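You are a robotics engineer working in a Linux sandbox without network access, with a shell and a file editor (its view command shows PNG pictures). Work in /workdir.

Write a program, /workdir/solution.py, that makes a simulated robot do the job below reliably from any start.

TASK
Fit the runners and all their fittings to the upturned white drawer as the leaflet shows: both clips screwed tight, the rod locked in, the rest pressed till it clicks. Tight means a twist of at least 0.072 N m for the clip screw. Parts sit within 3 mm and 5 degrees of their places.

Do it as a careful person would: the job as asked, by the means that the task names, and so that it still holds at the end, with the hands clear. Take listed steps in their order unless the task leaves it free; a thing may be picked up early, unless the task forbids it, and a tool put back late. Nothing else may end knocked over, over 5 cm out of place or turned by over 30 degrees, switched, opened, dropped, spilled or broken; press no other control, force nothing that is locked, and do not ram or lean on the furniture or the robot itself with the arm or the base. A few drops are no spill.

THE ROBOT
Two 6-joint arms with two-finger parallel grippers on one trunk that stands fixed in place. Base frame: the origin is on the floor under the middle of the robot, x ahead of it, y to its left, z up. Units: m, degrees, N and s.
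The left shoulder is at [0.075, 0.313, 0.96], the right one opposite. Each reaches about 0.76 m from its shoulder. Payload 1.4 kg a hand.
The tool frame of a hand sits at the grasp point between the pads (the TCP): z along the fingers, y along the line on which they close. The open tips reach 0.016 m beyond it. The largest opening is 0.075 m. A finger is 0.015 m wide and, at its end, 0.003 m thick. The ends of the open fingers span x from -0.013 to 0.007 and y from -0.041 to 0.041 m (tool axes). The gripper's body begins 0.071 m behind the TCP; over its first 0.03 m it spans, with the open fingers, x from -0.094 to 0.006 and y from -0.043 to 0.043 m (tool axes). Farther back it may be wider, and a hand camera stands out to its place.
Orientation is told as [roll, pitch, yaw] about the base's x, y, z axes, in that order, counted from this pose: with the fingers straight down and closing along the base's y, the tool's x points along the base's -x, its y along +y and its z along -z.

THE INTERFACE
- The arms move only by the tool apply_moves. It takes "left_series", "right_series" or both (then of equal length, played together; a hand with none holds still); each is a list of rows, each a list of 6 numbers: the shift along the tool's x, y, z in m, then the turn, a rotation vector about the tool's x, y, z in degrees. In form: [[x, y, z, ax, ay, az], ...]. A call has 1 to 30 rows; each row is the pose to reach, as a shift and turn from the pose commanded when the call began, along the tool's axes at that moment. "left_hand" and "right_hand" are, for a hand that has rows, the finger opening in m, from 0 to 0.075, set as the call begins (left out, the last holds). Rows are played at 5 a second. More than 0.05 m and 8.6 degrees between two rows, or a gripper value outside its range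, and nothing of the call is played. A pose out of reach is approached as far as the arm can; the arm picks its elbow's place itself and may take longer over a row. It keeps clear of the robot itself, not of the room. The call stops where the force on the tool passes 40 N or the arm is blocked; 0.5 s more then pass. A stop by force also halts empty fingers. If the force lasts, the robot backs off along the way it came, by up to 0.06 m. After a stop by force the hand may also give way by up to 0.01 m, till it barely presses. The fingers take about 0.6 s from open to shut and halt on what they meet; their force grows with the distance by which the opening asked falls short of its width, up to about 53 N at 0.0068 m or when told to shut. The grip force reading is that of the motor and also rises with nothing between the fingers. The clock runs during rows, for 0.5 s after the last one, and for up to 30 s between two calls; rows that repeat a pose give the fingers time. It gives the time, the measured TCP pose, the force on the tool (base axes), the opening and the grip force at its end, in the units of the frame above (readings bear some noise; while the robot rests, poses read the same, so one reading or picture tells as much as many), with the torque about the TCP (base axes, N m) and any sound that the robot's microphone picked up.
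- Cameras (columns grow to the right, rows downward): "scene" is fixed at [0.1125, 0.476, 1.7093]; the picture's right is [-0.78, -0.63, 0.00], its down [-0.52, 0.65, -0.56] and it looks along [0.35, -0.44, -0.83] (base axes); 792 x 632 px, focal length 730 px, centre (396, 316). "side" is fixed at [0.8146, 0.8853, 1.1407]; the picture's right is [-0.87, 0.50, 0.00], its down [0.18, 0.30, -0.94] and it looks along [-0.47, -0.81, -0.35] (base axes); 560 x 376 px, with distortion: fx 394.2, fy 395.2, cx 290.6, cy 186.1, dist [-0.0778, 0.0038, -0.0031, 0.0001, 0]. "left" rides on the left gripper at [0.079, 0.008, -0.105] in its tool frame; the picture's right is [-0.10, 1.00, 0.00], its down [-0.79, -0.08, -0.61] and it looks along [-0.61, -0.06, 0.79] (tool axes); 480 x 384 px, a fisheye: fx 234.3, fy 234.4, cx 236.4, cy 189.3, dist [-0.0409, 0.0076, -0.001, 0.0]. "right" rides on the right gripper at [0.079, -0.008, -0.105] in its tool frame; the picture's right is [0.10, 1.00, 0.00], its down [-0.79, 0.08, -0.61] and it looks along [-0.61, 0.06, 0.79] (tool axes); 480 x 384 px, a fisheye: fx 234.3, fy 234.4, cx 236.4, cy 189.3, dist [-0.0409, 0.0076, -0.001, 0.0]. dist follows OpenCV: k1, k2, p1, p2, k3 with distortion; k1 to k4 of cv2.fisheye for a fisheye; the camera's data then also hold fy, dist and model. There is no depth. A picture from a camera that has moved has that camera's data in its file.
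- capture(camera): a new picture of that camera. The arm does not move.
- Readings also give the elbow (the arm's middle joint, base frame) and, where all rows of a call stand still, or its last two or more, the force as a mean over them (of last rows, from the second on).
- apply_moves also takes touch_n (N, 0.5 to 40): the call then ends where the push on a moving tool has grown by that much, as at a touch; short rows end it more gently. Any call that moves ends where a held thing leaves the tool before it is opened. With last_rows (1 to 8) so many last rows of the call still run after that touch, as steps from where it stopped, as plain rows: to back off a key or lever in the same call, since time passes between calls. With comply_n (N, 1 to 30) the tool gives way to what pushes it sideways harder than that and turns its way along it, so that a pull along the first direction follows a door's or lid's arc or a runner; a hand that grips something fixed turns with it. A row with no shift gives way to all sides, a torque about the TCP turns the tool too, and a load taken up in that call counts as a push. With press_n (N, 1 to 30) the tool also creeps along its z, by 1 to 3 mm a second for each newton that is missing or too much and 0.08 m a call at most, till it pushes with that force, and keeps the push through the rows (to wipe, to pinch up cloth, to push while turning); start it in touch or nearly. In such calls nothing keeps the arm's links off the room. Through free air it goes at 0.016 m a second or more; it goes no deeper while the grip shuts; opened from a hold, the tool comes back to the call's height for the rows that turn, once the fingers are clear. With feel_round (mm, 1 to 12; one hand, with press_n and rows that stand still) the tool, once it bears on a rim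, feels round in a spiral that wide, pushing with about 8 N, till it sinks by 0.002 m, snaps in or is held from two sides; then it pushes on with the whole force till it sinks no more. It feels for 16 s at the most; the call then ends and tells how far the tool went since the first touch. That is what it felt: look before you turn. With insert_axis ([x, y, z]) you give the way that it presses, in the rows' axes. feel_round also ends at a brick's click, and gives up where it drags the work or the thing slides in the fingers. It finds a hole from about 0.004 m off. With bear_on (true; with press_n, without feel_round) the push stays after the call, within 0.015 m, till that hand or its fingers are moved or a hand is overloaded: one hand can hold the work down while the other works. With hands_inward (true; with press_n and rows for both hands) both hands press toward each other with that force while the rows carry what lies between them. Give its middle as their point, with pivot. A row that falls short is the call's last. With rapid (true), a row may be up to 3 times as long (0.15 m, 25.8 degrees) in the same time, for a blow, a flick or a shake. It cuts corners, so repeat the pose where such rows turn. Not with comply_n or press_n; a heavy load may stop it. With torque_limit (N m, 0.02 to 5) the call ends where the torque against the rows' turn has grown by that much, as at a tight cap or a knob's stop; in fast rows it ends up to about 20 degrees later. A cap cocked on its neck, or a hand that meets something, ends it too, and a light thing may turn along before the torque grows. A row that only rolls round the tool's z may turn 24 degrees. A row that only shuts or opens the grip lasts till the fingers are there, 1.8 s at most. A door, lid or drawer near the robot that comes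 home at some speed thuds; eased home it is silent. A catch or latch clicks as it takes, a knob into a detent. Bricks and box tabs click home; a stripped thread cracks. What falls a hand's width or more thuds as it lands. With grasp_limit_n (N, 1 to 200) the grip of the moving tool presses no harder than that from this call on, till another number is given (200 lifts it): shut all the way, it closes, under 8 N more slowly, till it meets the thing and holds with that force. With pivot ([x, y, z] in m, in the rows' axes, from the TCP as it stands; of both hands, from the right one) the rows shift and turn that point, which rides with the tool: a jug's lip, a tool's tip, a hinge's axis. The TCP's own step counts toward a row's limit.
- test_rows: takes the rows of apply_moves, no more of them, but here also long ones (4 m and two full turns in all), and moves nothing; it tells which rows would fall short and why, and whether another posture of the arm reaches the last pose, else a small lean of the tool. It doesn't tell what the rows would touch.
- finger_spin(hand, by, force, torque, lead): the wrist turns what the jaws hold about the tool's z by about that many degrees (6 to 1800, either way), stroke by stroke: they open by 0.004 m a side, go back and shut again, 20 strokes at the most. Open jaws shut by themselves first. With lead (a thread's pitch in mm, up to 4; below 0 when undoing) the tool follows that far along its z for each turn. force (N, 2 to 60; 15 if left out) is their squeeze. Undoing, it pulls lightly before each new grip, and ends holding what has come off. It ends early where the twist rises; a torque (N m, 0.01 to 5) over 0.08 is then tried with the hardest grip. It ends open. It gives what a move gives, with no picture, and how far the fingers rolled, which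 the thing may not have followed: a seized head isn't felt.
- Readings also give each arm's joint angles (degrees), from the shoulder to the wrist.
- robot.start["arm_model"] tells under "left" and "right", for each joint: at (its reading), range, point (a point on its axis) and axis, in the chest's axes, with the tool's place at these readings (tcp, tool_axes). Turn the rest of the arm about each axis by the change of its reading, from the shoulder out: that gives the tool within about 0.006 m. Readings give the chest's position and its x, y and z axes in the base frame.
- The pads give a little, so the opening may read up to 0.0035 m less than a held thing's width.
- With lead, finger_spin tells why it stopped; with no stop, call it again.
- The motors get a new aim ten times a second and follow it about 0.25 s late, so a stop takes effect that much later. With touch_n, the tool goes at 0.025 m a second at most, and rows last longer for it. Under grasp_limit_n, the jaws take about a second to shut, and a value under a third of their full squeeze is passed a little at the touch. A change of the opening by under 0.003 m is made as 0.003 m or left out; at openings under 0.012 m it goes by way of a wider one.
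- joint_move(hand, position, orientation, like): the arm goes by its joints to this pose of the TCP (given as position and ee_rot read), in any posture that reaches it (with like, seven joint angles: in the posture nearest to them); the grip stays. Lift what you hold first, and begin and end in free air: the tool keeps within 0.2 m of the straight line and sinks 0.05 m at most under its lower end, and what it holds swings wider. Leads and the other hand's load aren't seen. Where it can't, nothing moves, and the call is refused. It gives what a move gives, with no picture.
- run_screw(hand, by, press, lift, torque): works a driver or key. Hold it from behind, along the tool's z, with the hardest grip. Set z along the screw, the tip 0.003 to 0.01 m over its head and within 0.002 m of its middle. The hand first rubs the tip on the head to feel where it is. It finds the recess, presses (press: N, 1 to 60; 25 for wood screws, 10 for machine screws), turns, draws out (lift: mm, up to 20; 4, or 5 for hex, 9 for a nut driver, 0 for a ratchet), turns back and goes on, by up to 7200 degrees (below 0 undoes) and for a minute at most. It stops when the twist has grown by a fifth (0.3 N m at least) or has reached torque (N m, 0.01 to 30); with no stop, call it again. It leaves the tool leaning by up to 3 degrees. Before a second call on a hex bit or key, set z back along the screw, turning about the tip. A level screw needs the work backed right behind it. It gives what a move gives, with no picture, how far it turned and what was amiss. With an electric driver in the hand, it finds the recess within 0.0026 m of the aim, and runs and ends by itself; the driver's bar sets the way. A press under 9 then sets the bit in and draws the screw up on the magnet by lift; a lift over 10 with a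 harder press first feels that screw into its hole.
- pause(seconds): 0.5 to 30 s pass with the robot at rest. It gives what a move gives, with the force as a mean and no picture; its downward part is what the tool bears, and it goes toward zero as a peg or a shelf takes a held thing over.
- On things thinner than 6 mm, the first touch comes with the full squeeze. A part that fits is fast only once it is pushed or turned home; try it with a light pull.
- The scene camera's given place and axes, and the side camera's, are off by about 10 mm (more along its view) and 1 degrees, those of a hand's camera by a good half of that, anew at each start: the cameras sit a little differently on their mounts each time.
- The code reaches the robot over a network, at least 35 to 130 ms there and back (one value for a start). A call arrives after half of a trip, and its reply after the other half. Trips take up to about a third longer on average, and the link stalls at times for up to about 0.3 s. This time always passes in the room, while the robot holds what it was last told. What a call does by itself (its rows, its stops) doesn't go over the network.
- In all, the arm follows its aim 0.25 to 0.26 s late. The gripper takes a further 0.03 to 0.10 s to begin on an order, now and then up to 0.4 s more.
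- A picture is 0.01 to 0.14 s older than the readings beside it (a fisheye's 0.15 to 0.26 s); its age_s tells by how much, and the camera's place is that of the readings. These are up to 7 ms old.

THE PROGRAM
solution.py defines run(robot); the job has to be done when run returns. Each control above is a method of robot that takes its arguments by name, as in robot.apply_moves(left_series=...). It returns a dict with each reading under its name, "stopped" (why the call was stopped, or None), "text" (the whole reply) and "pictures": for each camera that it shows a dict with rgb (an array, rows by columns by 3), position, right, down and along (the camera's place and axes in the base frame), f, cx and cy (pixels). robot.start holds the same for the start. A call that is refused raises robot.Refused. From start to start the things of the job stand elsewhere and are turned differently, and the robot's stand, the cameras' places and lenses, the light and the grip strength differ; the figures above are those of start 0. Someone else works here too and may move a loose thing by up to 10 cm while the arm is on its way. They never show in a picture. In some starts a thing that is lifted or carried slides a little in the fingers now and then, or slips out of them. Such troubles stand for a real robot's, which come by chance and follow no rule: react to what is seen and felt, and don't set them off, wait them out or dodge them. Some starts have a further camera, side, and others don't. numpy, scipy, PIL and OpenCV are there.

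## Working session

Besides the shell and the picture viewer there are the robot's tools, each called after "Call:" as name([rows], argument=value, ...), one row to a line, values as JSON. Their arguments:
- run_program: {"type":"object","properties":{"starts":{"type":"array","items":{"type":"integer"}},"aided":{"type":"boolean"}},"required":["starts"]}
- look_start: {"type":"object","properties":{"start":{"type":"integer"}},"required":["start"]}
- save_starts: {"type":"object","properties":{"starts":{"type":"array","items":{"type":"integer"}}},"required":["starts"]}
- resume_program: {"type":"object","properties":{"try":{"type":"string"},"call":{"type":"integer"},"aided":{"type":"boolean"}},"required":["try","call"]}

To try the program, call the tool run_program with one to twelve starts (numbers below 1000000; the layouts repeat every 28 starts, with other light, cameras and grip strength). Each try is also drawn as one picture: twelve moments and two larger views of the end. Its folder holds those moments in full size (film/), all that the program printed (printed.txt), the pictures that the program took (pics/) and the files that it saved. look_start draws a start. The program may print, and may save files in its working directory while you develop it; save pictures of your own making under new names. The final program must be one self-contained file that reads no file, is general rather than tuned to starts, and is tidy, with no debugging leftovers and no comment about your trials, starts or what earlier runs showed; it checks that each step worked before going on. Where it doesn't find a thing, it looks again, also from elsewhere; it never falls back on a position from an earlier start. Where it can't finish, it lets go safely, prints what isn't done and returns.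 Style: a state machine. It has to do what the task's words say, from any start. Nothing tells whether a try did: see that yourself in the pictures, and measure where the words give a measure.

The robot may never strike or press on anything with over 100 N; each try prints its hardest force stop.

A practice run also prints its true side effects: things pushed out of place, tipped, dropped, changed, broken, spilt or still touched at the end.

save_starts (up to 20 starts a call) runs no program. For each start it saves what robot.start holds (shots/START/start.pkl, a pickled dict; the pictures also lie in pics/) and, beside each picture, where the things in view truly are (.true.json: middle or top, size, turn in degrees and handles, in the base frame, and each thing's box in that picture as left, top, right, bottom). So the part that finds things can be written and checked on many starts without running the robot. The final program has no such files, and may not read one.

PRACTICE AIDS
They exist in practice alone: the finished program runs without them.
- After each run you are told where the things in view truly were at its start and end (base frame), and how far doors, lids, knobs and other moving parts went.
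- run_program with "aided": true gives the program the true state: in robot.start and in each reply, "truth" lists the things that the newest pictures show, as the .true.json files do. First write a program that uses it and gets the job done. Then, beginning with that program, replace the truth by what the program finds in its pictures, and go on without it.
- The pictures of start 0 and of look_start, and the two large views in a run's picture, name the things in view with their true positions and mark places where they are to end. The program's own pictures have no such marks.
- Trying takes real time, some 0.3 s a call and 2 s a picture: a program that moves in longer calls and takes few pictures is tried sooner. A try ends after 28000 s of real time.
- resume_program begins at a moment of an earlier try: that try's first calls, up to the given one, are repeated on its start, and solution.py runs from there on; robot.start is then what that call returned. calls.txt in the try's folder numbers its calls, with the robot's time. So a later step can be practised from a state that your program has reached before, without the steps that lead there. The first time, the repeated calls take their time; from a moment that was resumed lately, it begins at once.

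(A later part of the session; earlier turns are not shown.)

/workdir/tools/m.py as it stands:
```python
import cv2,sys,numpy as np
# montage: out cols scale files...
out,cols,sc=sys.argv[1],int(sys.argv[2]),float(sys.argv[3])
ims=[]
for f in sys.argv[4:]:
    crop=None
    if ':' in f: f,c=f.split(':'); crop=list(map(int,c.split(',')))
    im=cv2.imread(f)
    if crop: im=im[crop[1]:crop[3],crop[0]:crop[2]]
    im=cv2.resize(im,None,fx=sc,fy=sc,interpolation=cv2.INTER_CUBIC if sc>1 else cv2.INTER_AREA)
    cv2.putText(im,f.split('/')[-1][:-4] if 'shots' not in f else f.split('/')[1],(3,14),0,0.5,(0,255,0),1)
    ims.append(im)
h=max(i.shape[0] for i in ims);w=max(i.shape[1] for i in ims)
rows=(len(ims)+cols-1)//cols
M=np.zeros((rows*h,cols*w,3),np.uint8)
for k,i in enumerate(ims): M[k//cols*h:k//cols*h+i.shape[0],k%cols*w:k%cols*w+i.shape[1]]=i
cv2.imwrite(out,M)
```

```bash
cd /workdir; wc -l src/*.py tools/*.py; cat build.sh
```

```text
   208 src/a_base.py
   143 src/b_shapes.py
   242 src/c_vision.py
   155 src/d_models.py
   182 src/e_arm.py
   155 src/f_scene.py
   199 src/g_space.py
   228 src/i_find.py
    29 src/x_dev.py
    42 src/x_fric.py
    19 src/x_fric2.py
    68 src/x_ins.py
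    12 src/x_probe.py
    31 src/x_simple.py
    27 src/x_survey.py
    12 src/x_survey2.py
    18 src/x_survey3.py
     9 tools/a.py
    12 tools/b.py
    38 tools/ba.py
    19 tools/c.py
    18 tools/c2.py
    19 tools/c3.py
    39 tools/c4.py
    12 tools/crops.py
    41 tools/dev.py
    47 tools/fit_grip.py
    48 tools/fit_scene.py
    28 tools/gm.py
    21 tools/loose.py
    17 tools/m.py
    17 tools/o1.py
    13 tools/o2.py
    53 tools/pm.py
    13 tools/t_board.py
    18 tools/t_leaf.py
    25 tools/t_sight.py
    21 tools/t_spots.py
    13 tools/v_spots.py
  2311 total
#!/bin/sh
# usage: build.sh module...   (core modules are always included)
cd /workdir/src && cat a_base.py b_shapes.py c_vision.py d_models.py e_arm.py f_scene.py g_space.py $(for m in "$@"; do echo $m.py; done) > ../solution.py && python -m py_compile ../solution.py
```

```bash
cd /workdir; cat src/a_base.py src/b_shapes.py
```

```text
import math
import time

import cv2
import numpy as np
from scipy.spatial import ConvexHull
from scipy.spatial.transform import Rotation

MM = 1e-3
EX, EY, EZ = np.eye(3)
DOWN = np.diag([-1.0, 1.0, -1.0])


# ---------------------------------------------------------------- rigid motions

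def vec(*values):
    return np.array(values, float)


def unit(v):
    return v / max(np.linalg.norm(v), 1e-12)


def norm(v):
    return float(np.linalg.norm(v))


def exp3(w):
    return cv2.Rodrigues(np.asarray(w, float))[0]


def log3(R):
    return Rotation.from_matrix(R).as_rotvec()


def turn(axis, degrees):
    return exp3(unit(np.asarray(axis, float)) * math.radians(degrees))


def angle(R):
    return math.degrees(math.acos(min(1.0, max(-1.0, (R[0, 0] + R[1, 1] + R[2, 2] - 1) / 2))))


def between(a, b):
    return math.degrees(math.acos(min(1.0, max(-1.0, float(unit(a) @ unit(b))))))


def pose(R=None, p=(0, 0, 0)):
    T = np.eye(4)
    if R is not None:
        T[:3, :3] = R
    T[:3, 3] = p
    return T


def inv(T):
    return pose(T[:3, :3].T, -T[:3, :3].T @ T[:3, 3])


def apply(T, points):
    return np.asarray(points) @ T[:3, :3].T + T[:3, 3]


def shifted(T, d):
    return pose(T[:3, :3], T[:3, 3] + d)


def blend(A, B, s):
    R = A[:3, :3] @ exp3(s * log3(A[:3, :3].T @ B[:3, :3]))
    return pose(R, A[:3, 3] + s * (B[:3, 3] - A[:3, 3]))


def gap(A, B):
    return norm(A[:3, 3] - B[:3, 3]), angle(A[:3, :3].T @ B[:3, :3])


def from_rpy(rpy):
    return Rotation.from_euler('xyz', rpy, degrees=True).as_matrix() @ DOWN


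# ---------------------------------------------------------------- arm kinematics

UPPER, FORE, LINK, FORE_BEND = 0.264, 0.25226, 0.074, math.radians(13.76)
WRIST = vec(-0.044, 0, -0.1663)
LOW = np.radians([-140, -88, 2, -88, -88, -118])
HIGH = np.radians([140, 118, 175, 88, 88, 118])
LEAST_BEND = 13
SIGN = {'left': 1, 'right': -1}


def rot_x(a):
    c, s = math.cos(a), math.sin(a)
    return np.array([[1, 0, 0], [0, c, -s], [0, s, c]])


def rot_y(a):
    c, s = math.cos(a), math.sin(a)
    return np.array([[c, 0, s], [0, 1, 0], [-s, 0, c]])


def rot_z(a):
    c, s = math.cos(a), math.sin(a)
    return np.array([[c, -s, 0], [s, c, 0], [0, 0, 1]])


def shoulder(hand):
    return vec(0.06, 0.3 * SIGN[hand], 0.96)


def chain(hand, q):
    """The tool's pose, and a point on each joint's axis with that axis."""
    Z = rot_z(q[0])
    along = lambda a: Z @ vec(math.sin(a), 0, math.cos(a))
    p1 = shoulder(hand) + 0.02 * Z[:, 0]
    p2 = p1 + UPPER * along(q[1])
    p3 = p2 + FORE * along(q[1] + q[2] - FORE_BEND)
    p4 = p3 + LINK * along(q[1] + q[2] + q[3])
    R4 = Z @ rot_y(q[1] + q[2] + q[3])
    R = R4 @ rot_x(q[4]) @ rot_z(q[5])
    points = np.array([shoulder(hand), p1, p2, p3, p4, p4])
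    axes = np.array([EZ, Z[:, 1], Z[:, 1], Z[:, 1], R4[:, 0], R[:, 2]])
    return pose(R, p4 - R @ WRIST), points, axes


def forward(hand, q):
    return chain(hand, q)[0]


def forward_many(hand, q):
    a = np.cumsum(q[:, 1:4], 1) - [0, FORE_BEND, 0]
    out, up = 0.02 + np.sin(a) @ [UPPER, FORE, LINK], np.cos(a) @ [UPPER, FORE, LINK]
    R = (Rotation.from_euler('ZYX', np.c_[q[:, 0], a[:, 2], q[:, 4]]) * Rotation.from_rotvec(q[:, 5:] * EZ)).as_matrix()
    return R, shoulder(hand) + np.c_[out * np.cos(q[:, 0]), out * np.sin(q[:, 0]), up] - R @ WRIST


def levers(q):
    """How far the hand's weight hangs out from each joint."""
    a = np.cumsum(q[:, 1:4], 1) - [0, FORE_BEND, 0]
    c, s = np.cos(q[:, 4]), np.sin(q[:, 4])
    x, y = 0.014 * np.cos(q[:, 5]), 0.014 * np.sin(q[:, 5])
    out = np.sin(a) * [UPPER, FORE, LINK]
    out[:, 2] += np.cos(a[:, 2]) * x + np.sin(a[:, 2]) * (y * s + 0.0663 * c)
    return np.c_[0 * x, np.cumsum(out[:, ::-1], 1)[:, ::-1], (0.0663 * s - y * c) * np.cos(a[:, 2]), 0 * x]


def balls_at(hand, R, p, q):
    """Centres of the balls that cover the camera, the hand's motor (two) and the wrist (three)."""
    on_hand = np.array([[87, 8.5 * SIGN[hand], -115], [-44, 0, -110], [-44, 0, -140]]) * MM @ R.transpose(0, 2, 1) + p[:, None]
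    wrist = p + R @ WRIST
    across = np.cos(q[:, 5:]) * R[:, :, 0] - np.sin(q[:, 5:]) * R[:, :, 1]
    knuckle = wrist - LINK * (np.sin(q[:, 4:5]) * np.cross(R[:, :, 2], across) + np.cos(q[:, 4:5]) * R[:, :, 2])
    return np.concatenate([on_hand, np.stack([wrist, wrist - 0.06 * across, knuckle], 1)], 1)


def trunk_room(hand, q):
    """How far the arm stays outside the zone that the robot keeps free round its own trunk."""
    R, p = forward_many(hand, q)
    corners = np.array([[x, side * y, z] for x, y, z in ((0, 38, 0), (-85, 35, -75), (0, 50, -70)) for side in (1, -1)]) * MM
    P = np.concatenate([balls_at(hand, R, p, q), corners @ R.transpose(0, 2, 1) + p[:, None]], 1)
    bar = np.stack([P[..., 0] - 0.157, np.abs(P[..., 1]) - 0.43, np.abs(P[..., 2] - 0.824) - 0.031], -1)
    bar = np.linalg.norm(np.maximum(bar, 0), axis=-1) + np.minimum(bar.max(-1), 0)
    column = np.hypot(np.hypot(P[..., 0] - 0.06, np.abs(P[..., 1]) - 0.3), np.maximum(0.85 - P[..., 2], 0)) - 0.055
    return (np.minimum(bar, column) - vec(21, 37, 30, 34, 50, 55, 20, 20, 33, 33, 22, 22) * MM).min(1)


def room_of(hand, q):
    """Degrees to the nearest joint limit, to the stretched elbow or, roughly, to the trunk."""
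    room = np.minimum(np.degrees(np.minimum(q - LOW, HIGH - q).min(1)), (np.degrees(q[:, 2] - FORE_BEND) - LEAST_BEND) / 2)
    near = np.flatnonzero((room > -3) & (q[:, 2] > 1.5))
    if len(near):
        room[near] = np.minimum(room[near], trunk_room(hand, q[near]) / (2.5 * MM))
    return room


def jacobian(hand, q):
    T, points, axes = chain(hand, q)
    return np.vstack([np.cross(axes, T[:3, 3] - points).T, axes.T])


def solve_many(hand, R, p):
    """Elbow-up joint angles for many tool poses; one that is out of reach gets a stretched elbow."""
    w = p + R @ WRIST - shoulder(hand)
    q0 = np.arctan2(w[:, 1], w[:, 0])
    c, s = np.cos(q0)[:, None], np.sin(q0)[:, None]
    radial, side = c * R[:, 0] + s * R[:, 1], c * R[:, 1] - s * R[:, 0]
    q4 = -np.arcsin(np.clip(side[:, 2], -1, 1))
    q5 = np.arctan2(side[:, 0], side[:, 1])
    total = np.arctan2(radial[:, 2], R[:, 2, 2]) % (2 * math.pi)
    r = np.hypot(w[:, 0], w[:, 1]) - 0.02 - LINK * np.sin(total)
    z = w[:, 2] - LINK * np.cos(total)
    bend = np.arccos(np.clip((r * r + z * z - UPPER ** 2 - FORE ** 2) / (2 * UPPER * FORE), -1, 1))
    q1 = np.arctan2(r, z) - np.arctan2(FORE * np.sin(bend), UPPER + FORE * np.cos(bend))
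    return np.stack([q0, q1, bend + FORE_BEND, total - q1 - bend - FORE_BEND, q4, q5], 1)


def solve(hand, T):
    return solve_many(hand, T[None, :3, :3], T[None, :3, 3])[0]


def read_pose(hand, reply):
    return pose(from_rpy(reply[hand + '_ee_rot']), reply[hand + '_position'])


def rows_of(start, poses):
    back = inv(start)
    steps = [back @ T for T in poses]
    return [[float(v) for v in np.r_[S[:3, 3], np.degrees(log3(S[:3, :3]))]] for S in steps]


# ---------------------------------------------------------------- shapes: unions of convex solids, in mm

PAINTS = {
    'unknown': (120, 110, 100), 'table': (150, 108, 76), 'board': (178, 138, 88), 'block': (150, 104, 60),
    'white': (215, 198, 184), 'walnut': (120, 80, 50), 'pit': (62, 46, 30), 'bore': (105, 92, 82),
    'black': (42, 38, 36), 'deep': (20, 18, 17), 'steel': (122, 116, 116), 'grey': (112, 106, 102),
    'red': (160, 36, 30), 'blue': (48, 72, 128), 'orange': (205, 92, 26), 'ivory': (200, 185, 162),
    'hand': (46, 42, 41), 'yellow': (200, 150, 50), 'paper': (205, 185, 162)}
PAINT = {name: i for i, name in enumerate(PAINTS)}
COLOURS = np.array(list(PAINTS.values()), np.float32)
MARK = 0.04


def box(paint, x0, x1, y0, y1, z0, z1):
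    return paint, np.array([[x, y, z] for x in (x0, x1) for y in (y0, y1) for z in (z0, z1)], float)


def soft_box(paint, x0, x1, y0, y1, z0, z1, r):
    """A box with edges rounded by r."""
    h = math.sqrt(0.5)
    octant = np.array([[1, 0, 0], [0, 1, 0], [0, 0, 1], [h, h, 0], [h, 0, h], [0, h, h]]) * r
    inner = box(paint, x0 + r, x1 - r, y0 + r, y1 - r, z0 + r, z1 - r)[1]
    signs = box(paint, -1, 1, -1, 1, -1, 1)[1]
    return paint, np.vstack([c + s * octant for c, s in zip(inner, signs)])


def lathe(paint, x, y, profile, axis=2, sides=20):
    """A convex body of revolution; profile lists (radius, place along the axis)."""
    a = np.arange(sides) * 2 * math.pi / sides
    grow = 2 / (1 + math.cos(math.pi / sides))
    V = np.vstack([np.c_[x + grow * r * np.cos(a), y + grow * r * np.sin(a), np.full(sides, z)] for r, z in profile])
    return paint, np.roll(V, axis - 2, 1)


def peg(paint, x, y, r, z0, z1, axis=2, sides=20):
    return lathe(paint, x, y, [(r, z0), (r, z1)], axis, sides)


def round_hole(paint, x, y, r, z):
    return peg(paint, x, y, r, z - MARK, z + MARK, sides=16)


def slot_hole(paint, x, y, length, width, z):
    return box(paint, x - length / 2, x + length / 2, y - width / 2, y + width / 2, z - MARK, z + MARK)


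def mirrored(solids, side):
    return [(paint, V * [1, side, 1]) for paint, V in solids]


class Solid:
    def __init__(self, paint, V):
        self.paint, self.V = PAINT[paint], V
        hull = ConvexHull(V)
        planes, face = [], []
        for e in hull.equations:
            same = [i for i, p in enumerate(planes) if p[:3] @ e[:3] > 1 - 1e-7]
            face.append(same[0] if same else len(planes))
            if not same:
                planes.append(e)
        self.N, self.D = np.array(planes)[:, :3], np.array(planes)[:, 3]
        self.edges = [(*np.delete(hull.simplices[i], k), face[i], face[j])
                      for i, near in enumerate(hull.neighbors) for k, j in enumerate(near) if face[i] < face[j]]
        self.centre = (V.min(0) + V.max(0)) / 2
        self.radius = np.linalg.norm(V - self.centre, axis=1).max()
        self.flat = np.ptp(V, axis=0).min() < 3 * MARK * MM


class Shape:
    """Convex solids with points spread along their edges."""

    def __init__(self, solids, spacing):
        self.solids = [Solid(paint, V * MM) for paint, V in solids]
        self.V = np.vstack([s.V for s in self.solids])
        self.centre = (self.V.min(0) + self.V.max(0)) / 2
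        self.radius = np.linalg.norm(self.V - self.centre, axis=1).max()
        rows, first = [], 0
        for k, s in enumerate(self.solids):
            for a, b, f, g in s.edges:
                length = norm(s.V[a] - s.V[b])
                if length < 4 * MARK * MM or (s.flat and max(s.N[f][2], s.N[g][2]) < 0.9):
                    continue
                n = max(1, round(length / (spacing * MM * (0.5 if s.flat else 1))))
                rows += [[k, first + a, first + b, (i + 0.5) / n, *s.N[f], *s.N[g]] for i in range(n)]
            first += len(s.V)
        rows = np.array(rows)
        self.owner, self.a, self.b = rows[:, :3].astype(int).T
        self.t, self.n1, self.n2 = rows[:, 3:4], rows[:, 4:7], rows[:, 7:10]
        self.points = self.V[self.a] * (1 - self.t) + self.V[self.b] * self.t
        along = self.V[self.b] - self.V[self.a]
        self.tangents = along / np.linalg.norm(along, axis=1, keepdims=True)
        self.crease = (self.n1 * self.n2).sum(1) < math.cos(math.radians(40))


class Body:
    """A shape at a pose."""

    def __init__(self, shape, T, name=''):
        self.shape, self.T, self.name = shape, T, name

    def moved(self, M):
        return Body(self.shape, M @ self.T, self.name)

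    def centre(self):
        return apply(self.T, self.shape.centre)


def cast(origin, rays, bodies):
    """For unit rays from one origin: depth, body, solid, paint and normal of what each meets first."""
    n = len(rays)
    depth, which, part = np.full(n, np.inf), np.full(n, -1), np.full(n, -1)
    paint, normal = np.zeros(n, int), np.zeros((n, 3))
    for b, body in enumerate(bodies):
        R = body.T[:3, :3]
        o = (origin - body.T[:3, 3]) @ R
        near = _toward(rays, R @ (body.shape.centre - o), body.shape.radius)
        if not len(near):
            continue
        local = rays[near] @ R
        for k, s in enumerate(body.shape.solids):
            pick = _toward(local, s.centre - o, s.radius)
            if not len(pick):
                continue
            outside = s.N @ o + s.D
            slope = s.N @ local[pick].T
            front = np.flatnonzero(outside > 0)
            if not len(front):
                continue
            enter = outside[front, None] / np.maximum(-slope[front], 1e-12)
            leave = (-outside[outside <= 0, None] / np.maximum(slope[outside <= 0], 1e-12)).min(0)
            t = enter.max(0)
            hit = (t < leave) & (t < depth[near[pick]])
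            at = near[pick[hit]]
            depth[at], which[at], part[at], paint[at] = t[hit], b, k, s.paint
            normal[at] = s.N[front[enter[:, hit].argmax(0)]] @ R.T
    return depth, which, part, paint, normal


def _toward(rays, centre, radius):
    reach = centre @ centre - radius * radius
    return np.arange(len(rays)) if reach <= 0 else np.flatnonzero(rays @ centre > math.sqrt(reach))
```

```bash
cd /workdir; cat src/c_vision.py src/d_models.py
```

```text
# ---------------------------------------------------------------- pictures and edge fitting

class View:
    """A picture with its lens and the camera's pose T; own holds the bodies that ride with the camera."""

    def __init__(self, picture):
        self.rgb = np.asarray(picture['rgb'], np.float32)
        self.height, self.width = self.rgb.shape[:2]
        self.focal = vec(picture['f'], picture.get('fy', picture['f']))
        self.middle = vec(picture['cx'], picture['cy'])
        self.model = picture.get('model', 'pinhole')
        self.dist = np.asarray(picture.get('dist', np.zeros(5)), float)
        axes = np.array([picture[k] for k in ('right', 'down', 'along')], float).T
        self.T = pose(Rotation.from_matrix(axes).as_matrix(), picture['position'])
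        self.own, self.others, self.colours = [], [], None
        self.gain = np.ones(3, np.float32)
        self._slopes = {}

    def slopes(self, sigma):
        if sigma not in self._slopes:
            soft = cv2.GaussianBlur(self.rgb, (0, 0), sigma)
            self._slopes[sigma] = [cv2.Scharr(soft, -1, dx, 1 - dx, scale=1 / 32) for dx in (1, 0)]
        return self._slopes[sigma]

    def _bent(self, a):
        k, a2 = self.dist, a * a
        return a * (1 + a2 * (k[0] + a2 * (k[1] + a2 * (k[2] + a2 * k[3]))))

    def _distort(self, u):
        k1, k2, p1, p2, k3 = self.dist
        x, y = u[:, 0], u[:, 1]
        r2 = np.minimum(x * x + y * y, 2.0)
        s = 1 + r2 * (k1 + r2 * (k2 + r2 * k3))
        return np.c_[x * s + 2 * p1 * x * y + p2 * (r2 + 2 * x * x), y * s + p1 * (r2 + 2 * y * y) + 2 * p2 * x * y]

    def project(self, points):
        c = (np.atleast_2d(points) - self.T[:3, 3]) @ self.T[:3, :3]
        if self.model == 'fisheye':
            r = np.maximum(np.hypot(c[:, 0], c[:, 1]), 1e-9)
            u = c[:, :2] * (self._bent(np.minimum(np.arctan2(r, c[:, 2]), 1.8)) / r)[:, None]
        else:
            u = self._distort(c[:, :2] / np.maximum(c[:, 2:], 1e-4))
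        return u * self.focal + self.middle

    def rays(self, pixels):
        u = (np.atleast_2d(pixels) - self.middle) / self.focal
        if self.model == 'fisheye':
            r = np.maximum(np.hypot(u[:, 0], u[:, 1]), 1e-9)
            a = r.copy()
            for _ in range(6):
                a += r - self._bent(a)
            c = np.c_[u * (np.sin(a) / r)[:, None], np.cos(a)]
        else:
            v = u.copy()
            for _ in range(6):
                v += u - self._distort(v)
            c = np.c_[v, np.ones(len(v))]
            c /= np.linalg.norm(c, axis=1, keepdims=True)
        return c @ self.T[:3, :3].T

    def inside(self, pixels, margin=3):
        x, y = pixels[:, 0], pixels[:, 1]
        ok = (x > margin) & (y > margin) & (x < self.width - 1 - margin) & (y < self.height - 1 - margin)
        if self.model == 'fisheye':
            ok &= np.hypot(x - self.middle[0], y - self.middle[1]) < 1.05 * self.focal[0] - margin
        return ok

    def riders(self):
        return [b.moved(self.T) for b in self.own] + self.others

    def sample(self, image, pixels, how=cv2.INTER_LINEAR):
        p = np.asarray(pixels, np.float32)
        return cv2.remap(image, p[..., 0], p[..., 1], how, borderMode=cv2.BORDER_REPLICATE)


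def shade(paint, normal):
    """The colour that a face of this paint and facing is expected to show."""
    return COLOURS[paint] * (0.68 + 0.32 * normal[:, 2:3]).astype(np.float32)


class Edges:
    """The edge points of the moving bodies that a view should show, with the colours on both sides."""

    def __init__(self, view, moving, fixed, most=900):
        eye = view.T[:3, 3]
        points, tangents, ids = [], [], []
        for b, body in enumerate(moving):
            s, R = body.shape, body.T[:3, :3]
            to_eye = (eye - body.T[:3, 3]) @ R - s.points
            f1, f2 = (to_eye * s.n1).sum(1) > 0, (to_eye * s.n2).sum(1) > 0
            keep = np.flatnonzero((f1 != f2) | (f1 & s.crease))
            points.append(apply(body.T, s.points[keep]))
            tangents.append(s.tangents[keep] @ R.T)
            ids.append(np.c_[np.full(len(keep), b), s.owner[keep], keep])
        P, tangent, ids = np.vstack(points), np.vstack(tangents), np.vstack(ids)
        px, dist = view.project(P), np.linalg.norm(P - eye, axis=1)
        along = view.project(P + 1e-4 * tangent) - px
        length = np.linalg.norm(along, axis=1)
        keep = np.flatnonzero(view.inside(px) & (length > 0.2e-4 * view.focal[0] / dist))
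        cell = np.c_[px[keep] // 2, np.arctan2(along[keep, 1], along[keep, 0]) % math.pi // 0.8, dist[keep] // 0.004]
        keep = keep[np.unique(cell @ [1, 1e3, 1e6, 1e7], return_index=True)[1]]
        if len(keep) > 2 * most:
            keep = np.random.default_rng(0).choice(keep, 2 * most, replace=False)
        P, tangent, ids, px, dist = P[keep], tangent[keep], ids[keep], px[keep], dist[keep]
        normal = np.c_[-along[keep, 1], along[keep, 0]] / length[keep, None]
        offsets = vec(-0.35, 0.35, -2.2, 2.2)
        rays = view.rays((px[None] + offsets[:, None, None] * normal[None]).reshape(-1, 2))
        met = cast(eye, rays, list(moving) + list(fixed))
        depth, which, part, paint = (m.reshape(4, -1) for m in met[:4])
        facing = met[4].reshape(4, -1, 3)
        slack = 0.0003 + 2.0 * dist / view.focal[0]
        mine = (which[:2] == ids[:, 0]) & (part[:2] == ids[:, 1]) & (np.abs(depth[:2] - dist) < slack)
        seen = mine.any(0) & (depth[:2] > dist - slack).all(0)
        dull = (paint == PAINT['hand']) | (paint == PAINT['black'])
        alike = lambda i, j: (paint[i] == paint[j]) & ((facing[i] * facing[j]).sum(1) > 0.8) | dull[i] & dull[j]
        keep = np.flatnonzero(seen & ~alike(2, 3) & ~(alike(0, 1) & (alike(0, 2) | alike(1, 3))))
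        self.view, self.P, self.tangent, self.ids = view, P[keep], tangent[keep], ids[keep]
        self.paints = paint[2:, keep]
        self.colours = [shade(paint[i, keep], facing[i, keep]) * view.gain for i in (2, 3)]
        step = self.colours[1] - self.colours[0]
        size = np.linalg.norm(step, axis=1)
        self.signed = (size > 0.22 * np.linalg.norm(self.colours[0] + self.colours[1], axis=1) / 2) \
            & ((self.paints > 0).all(0) | (self.paints == PAINT['hand']).any(0))
        self.step = np.where(self.signed[:, None], step / np.maximum(size, 1e-6)[:, None], 0.577).astype(np.float32)
        self.crease = self.paints[0] == self.paints[1]
        self.clean = ((paint[0] == paint[2]) & (paint[1] == paint[3]))[keep]
        self.weight = np.where(self.clean, 1.0, 0.3) * np.where(self.crease, 0.5, 1.0)

    def __len__(self):
        return len(self.P)

    def place(self, M):
        P = apply(M, self.P)
        px = self.view.project(P)
        along = self.view.project(P + 1e-4 * self.tangent @ M[:3, :3].T) - px
        along /= np.maximum(np.linalg.norm(along, axis=1, keepdims=True), 1e-9)
        return P, px, np.c_[-along[:, 1], along[:, 0]]

    def response(self, pixels, normal, sigma):
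        """How strongly the picture shows each expected edge at these pixels (points by places)."""
        gx, gy = (self.view.sample(g, pixels) for g in self.view.slopes(sigma))
        n = normal.astype(np.float32)[:, None, None, :]
        across, along = gx * n[..., 0] + gy * n[..., 1], gy * n[..., 0] - gx * n[..., 1]
        size = np.sqrt((across * across).sum(2))
        signed = (across * self.step[:, None]).sum(2)
        value = np.where(self.signed[:, None], size * np.clip(2.5 * signed / (size + 1e-6) + 0.25, 0, 1), size)
        return value, np.maximum(value - np.sqrt((along * along).sum(2)), 0)

    def search(self, M, reach):
        """The nearest convincing edge across each point: its pixel, normal and weight."""
        _, px, normal = self.place(M)
        s = np.arange(-math.ceil(reach) - 1, math.ceil(reach) + 1.1, 0.5)
        value, pure = self.response(px[:, None] + s[None, :, None] * normal[:, None], normal, 0.7)
        mid = value[:, 2:-2]
        peak = (mid >= value[:, 1:-3]) & (mid > value[:, 3:-1])
        merit = pure[:, 2:-2] ** 2 / (pure[:, 2:-2] ** 2 + (4.0 * self.view.gain.mean()) ** 2)
        rank = peak * merit * (1 + 0.02 * np.minimum(mid, 25)) * np.exp(-0.5 * (s[2:-2] / (0.7 * reach)) ** 2)
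        best, i = rank.argmax(1), np.arange(len(px))
        a, b, c = value[i, best], value[i, best + 2], value[i, best + 4]
        offset = s[best + 2] + np.clip(0.5 * (a - c) / np.minimum(a - 2 * b + c, -1e-6), -0.5, 0.5)
        found = px + offset[:, None] * normal
        return found, normal, merit[i, best] * peak[i, best] * self.view.inside(found, 2)

    def linear(self, M, found, normal, centre):
        """Misses in pixels, and their change with a shift and a turn about centre."""
        P = apply(M, self.P)
        px = self.view.project(P)
        G = np.stack([((self.view.project(P + 1e-5 * e) - px) * normal).sum(1) for e in np.eye(3)], 1) / 1e-5
        return ((found - px) * normal).sum(1), np.hstack([G, np.cross(P - centre, G)])


def nudge(x, centre):
    R = exp3(x[3:])
    return pose(R, centre + x[:3] - R @ centre)


def offset_of(M, centre):
    return np.r_[apply(M, centre) - centre, log3(M[:3, :3])]


def stiffness(shift, degrees, R=np.eye(3)):
    """A prior's information matrix from its spreads along and about the axes of R."""
    spread = np.r_[np.broadcast_to(shift, 3), np.radians(np.broadcast_to(degrees, 3))]
    B = np.kron(np.eye(2), R)
    return B @ np.diag(spread ** -2.0) @ B.T


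class Fit:
    """The rigid motion M that lays the moving bodies' edges on those of the pictures."""

    def __init__(self, views, moving, fixed, centre, prior, start=None, reaches=(6, 4, 2.5, 1.5), most=900):
        M = np.eye(4) if start is None else start
        self.M, self.score, self.count, self.covariance = M, 0.0, 0, np.linalg.inv(prior)
        sets, basis = [], None
        for reach in reaches:
            if basis is None or self._drift(sets, M @ inv(basis)) > 1.0:
                now, basis = [b.moved(M) for b in moving], M
                sets = [e for e in (Edges(v, now, fixed + v.riders(), most) for v in views) if len(e) > 3]
            if not sets:
                return
            found = [e.search(M @ inv(basis), reach) for e in sets]
            for width in (0.5 * reach, 0.3 * reach, 0.25 * reach):
                H, g = prior.copy(), -prior @ offset_of(M, centre)
                pivot, misses = apply(M, centre), []
                for e, (px, normal, merit) in zip(sets, found):
                    miss, J = e.linear(M @ inv(basis), px, normal, pivot)
                    w = merit * e.weight / (1 + (miss / max(width, 0.5)) ** 2) ** 2
                    w = w / (0.35 ** 2 * (2 + len(e) / 40))
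                    H += J.T @ (J * w[:, None])
                    g += J.T @ (w * miss)
                    misses.append(miss)
                M = nudge(np.linalg.solve(H, g), pivot) @ M
        self.M, self.sets, self.covariance = M, sets, np.linalg.inv(H)
        self.agree = [f[2] * np.exp(-0.5 * (miss / 0.7) ** 2) for f, miss in zip(found, misses)]
        self.count = sum(len(e) for e in sets)
        self.score = float(sum(a @ e.weight for a, e in zip(self.agree, sets)) / sum(e.weight.sum() for e in sets))

    @staticmethod
    def _drift(sets, M):
        return max(np.abs(e.view.project(apply(M, e.P)) - e.view.project(e.P)).max() for e in sets)


def best_swings(view, moving, fixed, reach, rolls=(0,), keep=1):
    """Turns of the bodies about the camera that best lay their edges on the picture's, found by trying."""
    edges = Edges(view, moving, fixed + view.riders(), 250)
    if len(edges) < 8:
        return [np.eye(4)]
    s = np.arange(-reach, reach + 0.1, 2.0) / view.focal[0]
    grid = np.array([[a, b, math.radians(r)] for r in rolls for a in s for b in s])
    _, px, normal = edges.place(np.eye(4))
    eye, axes = view.T[:3, 3], view.T[:3, :3]
    flow = np.stack([(edges.place(nudge(np.r_[0, 0, 0, 0.01 * axes[:, k]], eye))[1] - px) / 0.01 for k in range(3)], 1)
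    pure = edges.response(px[:, None] + grid @ flow, normal, 1.4)[1]
    total = edges.weight @ (pure ** 2 / (pure ** 2 + (4.0 * view.gain.mean()) ** 2))
    swings = []
    for _ in range(keep):
        best = grid[total.argmax()]
        swings.append(nudge(np.r_[0, 0, 0, axes @ best], eye))
        total[np.abs(grid - best)[:, :2].max(1) < 5 / view.focal[0]] = -1
    return swings


# ---------------------------------------------------------------- the job's things, in mm
# The board frame has its origin on the table under the middle of the board, with x away from the robot.
# A part's frame has its origin on the face that bears when the part is home, with z up and x as the board's.

TABLE_HEIGHT = 0.72
BOARD_TOP, FLOOR_TOP = 18, 85
CLIP_AT, RUNNER_AT = vec(-88, 72, FLOOR_TOP), vec(5, 114, FLOOR_TOP)
CLIP_TOP, RUNNER_TOP = CLIP_AT + vec(0, 0, 12), RUNNER_AT + vec(0, 0, 22)
CLIP_PEGS, RUNNER_PEGS = [(-4, -17), (-18, 18)], [(-85, 4), (75, 4)]


def clip_solids(side):
    return [box('black', -11, 26, -26, 26, 0, 12), box('black', -26, -11, -9, 26, 0, 12),
            round_hole('deep', -12, 0, 2.4, 12), round_hole('deep', 12, 12, 3.1, 12),
            slot_hole('deep', 14, -14, 14.8, 5.7, 12)] + [peg('black', x, y, 2.8, -6, 0, sides=12) for x, y in CLIP_PEGS]


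def screw_solids(side):
    return [lathe('steel', 0, 0, [(4.5, 0), (4.5, 3), (3.6, 4)], sides=16), peg('steel', 0, 0, 2, -18, 0, sides=12)]


def wheel_solids(side):
    return [peg('grey', 0, 0, 10.8, 0, 9.8), peg('grey', 0, 0, 2.8, -7, 0, sides=12)]


def lever_solids(side):
    return [soft_box('red', -21, 21, -7, 7, 0, 9.7, 1.2), soft_box('red', 13, 21, -7, 7, 6, 17.6, 1.2),
            box('red', -6, 8, -2.5, 2.5, -7, 0)]


def runner_solids(side):
    holes = [round_hole('deep', -100, 0, 3.2, 21.8), slot_hole('deep', 0, 0, 30.8, 5.8, 21.8),
             slot_hole('deep', 94, 0, 14.6, 5.8, 21.8)]
    lugs = [box('steel', x - 15, x + 15, 11, 13, 21.8, 37.5) for x in (-59, 59)]
    return [box('steel', -117, 117, -13, 13, 0, 21.8)] + holes + lugs \
        + [peg('steel', x, y, 2.8, -6, 0, sides=12) for x, y in RUNNER_PEGS]


def damper_solids(side):
    return [soft_box('blue', -26, 26, -8, 8, 0, 15.7, 1.5), box('blue', -21, 9, -2.5, 2.5, -6, 0),
            peg('steel', 0, 8, 1.7, -42, -26, 0, 10), box('ivory', -47, -42, -4.8, 4.8, 2.5, 13.5)]


def buffer_solids(side):
    return [lathe('black', 0, 0, [(7.8, 0), (7.8, 11), (7, 13), (5, 14)]), peg('black', 0, 0, 2.8, -7, 0, sides=12)]


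def bearing_solids(side):
    paint = 'ivory' if side > 0 else 'black'
    return [box(paint, -13.8, -4.6, -10.8, 10.8, 0, 21.6), box(paint, 4.6, 13.8, -10.8, 10.8, 0, 21.6),
            box(paint, -4.6, 4.6, -10.8, 10.8, 0, 7.5), box(paint, -7, 7, -2.5, 2.5, -6, 0)]


def rod_solids(side):
    return [peg('steel', 0, 0, 4.1, -124, 124, 0, 12)] + [peg('grey', 0, 0, 9.6, x - 4, x + 4, 0, 16) for x in (-97, 97)]


def lock_solids(side):
    return [soft_box('orange', -14, 14, -11, 11, 0, 8.6, 1), box('orange', -4, 4, -10, 10, -5, 0)]


class Kind:
    """A kind of part, as it lies on the left side: its places, what it goes into and how deep."""

    def __init__(self, name, solids, slot, seat, host, depth, folds):
        self.name, self.solids, self.slot, self.seat = name, solids, slot, seat
        self.host, self.depth, self.folds = host, depth * MM, folds


ROUND = 0
KINDS = {k.name: k for k in (
    Kind('clip', clip_solids, vec(-115, 285, BOARD_TOP), CLIP_AT, 'drawer', 6, 1),
    Kind('screw', screw_solids, vec(-135, 345, BOARD_TOP + 8), CLIP_TOP + vec(-12, 0, 0), 'clip', 18, ROUND),
    Kind('wheel', wheel_solids, vec(-80, 345, BOARD_TOP), CLIP_TOP + vec(12, 12, 0), 'clip', 7, ROUND),
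    Kind('lever', lever_solids, vec(-31, 285, BOARD_TOP), CLIP_TOP + vec(13, -14, 0), 'clip', 7, 1),
    Kind('runner', runner_solids, vec(0, 212, BOARD_TOP), RUNNER_AT, 'drawer', 6, 1),
    Kind('damper', damper_solids, vec(76, 275, BOARD_TOP), RUNNER_TOP + vec(6, 0, 0), 'runner', 6, 1),
    Kind('buffer', buffer_solids, vec(-25, 345, BOARD_TOP), RUNNER_TOP + vec(-100, 0, 0), 'runner', 7, ROUND),
    Kind('bearing', bearing_solids, vec(40, 330, BOARD_TOP), RUNNER_TOP + vec(94, 0, 0), 'runner', 6, 2),
    Kind('rod', rod_solids, vec(0, 395, 36), RUNNER_TOP * vec(1, 0, 1) + vec(94, 0, 12), 'bearing', 14, 2),
    Kind('lock', lock_solids, vec(105, 330, BOARD_TOP), RUNNER_TOP + vec(94, 0, 22), 'bearing', 5, 2))}


def both_sides(solids):
    return solids + mirrored(solids, -1)


def table_solids():
    return [box('table', -195.5, 520, -605, 590, -30, 0)]


def board_solids():
    top = BOARD_TOP
    stops = [box('block', 96, 137.5, 140.5, 152.5, top, 29.5), box('block', -132, -102, 155.7, 167.7, top, 29.5),
             box('block', -145.5, -133.7, 130, 167.7, top, 29.5)]
    slots = [slot_hole('pit', 105, 330, 8.6, 20, top), slot_hole('pit', -30, 285, 14.8, 5.8, top),
             slot_hole('pit', 70, 275, 30.8, 5.8, top), slot_hole('pit', 40, 330, 14.8, 5.8, top),
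             round_hole('pit', -80, 345, 3.1, top), round_hole('pit', -25, 345, 3.1, top), round_hole('pit', -135, 345, 2.3, top)]
    slots += [round_hole('pit', x - 115, y + 285, 3.1, top) for x, y in CLIP_PEGS]
    slots += [round_hole('pit', x, y + 212, 3.1, top) for x, y in RUNNER_PEGS]
    cradle = [box('block', x - 5, x + 5, 395 + a, 395 + b, top, 37.5) for x in (-60, 60) for a, b in ((4.6, 10), (-10, -4.6))]
    return [box('board', -175, 175, -430, 430, 0, top)] + both_sides(stops + slots) + cradle


def driver_solids():
    y, z = -395, 33
    rails = [box('block', -105, 100, y + a, y + a + 5, BOARD_TOP, 25) for a in (-23, 18)]
    return rails + [peg('yellow', y, z, 15, -108, -92, 0, 12), lathe('black', y, z, [(17, -92), (17, -55), (13, -25)], 0, 12),
                    peg('yellow', y, z, 13, -25, -2, 0, 12), peg('steel', y, z, 3, -2, 100, 0, 8)]


def drawer_solids():
    holes = [round_hole('bore', *(CLIP_AT[:2] + at), 3.1, FLOOR_TOP) for at in CLIP_PEGS]
    holes += [round_hole('bore', *(RUNNER_AT[:2] + at), 3.1, FLOOR_TOP) for at in RUNNER_PEGS]
    half = [box('white', -115, 125, 127.8, 140, BOARD_TOP, 98), round_hole('bore', -100, 72, 2.3, FLOOR_TOP)] + holes
    return [box('white', -115, 125, -127.8, 127.8, BOARD_TOP, FLOOR_TOP), box('white', 112.6, 125, -96.2, 96.2, FLOOR_TOP, 98),
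            box('walnut', -132.8, -114.9, -154.8, 154.8, BOARD_TOP, 110)] + both_sides(half)


# ---------------------------------------------------------------- the gripper, in mm and in its tool frame

FINGER = [(9.6, 6.6, -3.9, 0, 0, 2.5, 3.4), (8, 6.4, -5.6, 0, 0, 3.1, 3.8), (-4, 6.7, -16.3, 0.6, -0.1, 5, 5.7),
          (-18, 7, -29, 1.5, 0.8, 7.4, 8.2), (-34, 7.3, -43, 2.7, 1.7, 13.9, 14.9), (-48, 7.1, -58.5, 3.4, 3.3, 20, 20.6),
          (-62, 9.4, -95, 5.6, 4.7, 22.8, 25.7), (-71, 3.9, -92.8, 7.5, 8.9, 25, 23.5)]
TIP, WIDEST = 11.3 * MM, 0.075


def finger_solids():
    """A finger whose pad lies in the plane y = 0."""
    rings = [[[near, a, z], [far, b, z], [near, c, z], [far, d, z]] for z, near, far, a, b, c, d in FINGER]
    return [('hand', np.array(upper + lower, float)) for upper, lower in zip(rings, rings[1:])]


def palm_solids():
    return [box('hand', -84, -2, -39, 39, -91.5, -76.7), peg('hand', -44, 0, 28.4, -165, -91.5, sides=12)]


class Gripper:
    """The bodies of a hand and the place where its camera is meant to sit."""

    def __init__(self, hand):
        self.side = side = SIGN[hand]
        slide = lambda x0, x1: [box('hand', x0, x1, -35, 20, -77, -70.6)]
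        self.fingers = [Shape(mirrored(finger_solids() + slide(-41.7, 5.7), side), 2),
                        Shape(mirrored(finger_solids() + slide(-93.7, -46.3), -side), 2)]
        self.palm = Shape(palm_solids(), 3)
        along = unit(vec(-0.6085, -0.06 * side, 0.7914))
        right = unit(np.cross(along, EZ))
        self.camera = pose(np.c_[right, np.cross(along, right), along], (0.0794, 0.0078 * side, -0.1047))

    def bodies(self, opening, T=np.eye(4)):
        half = self.side * opening / 2
        return [Body(self.fingers[0], T @ pose(None, (0, half, 0))), Body(self.fingers[1], T @ pose(None, (0, -half, 0))),
                Body(self.palm, T)]
```

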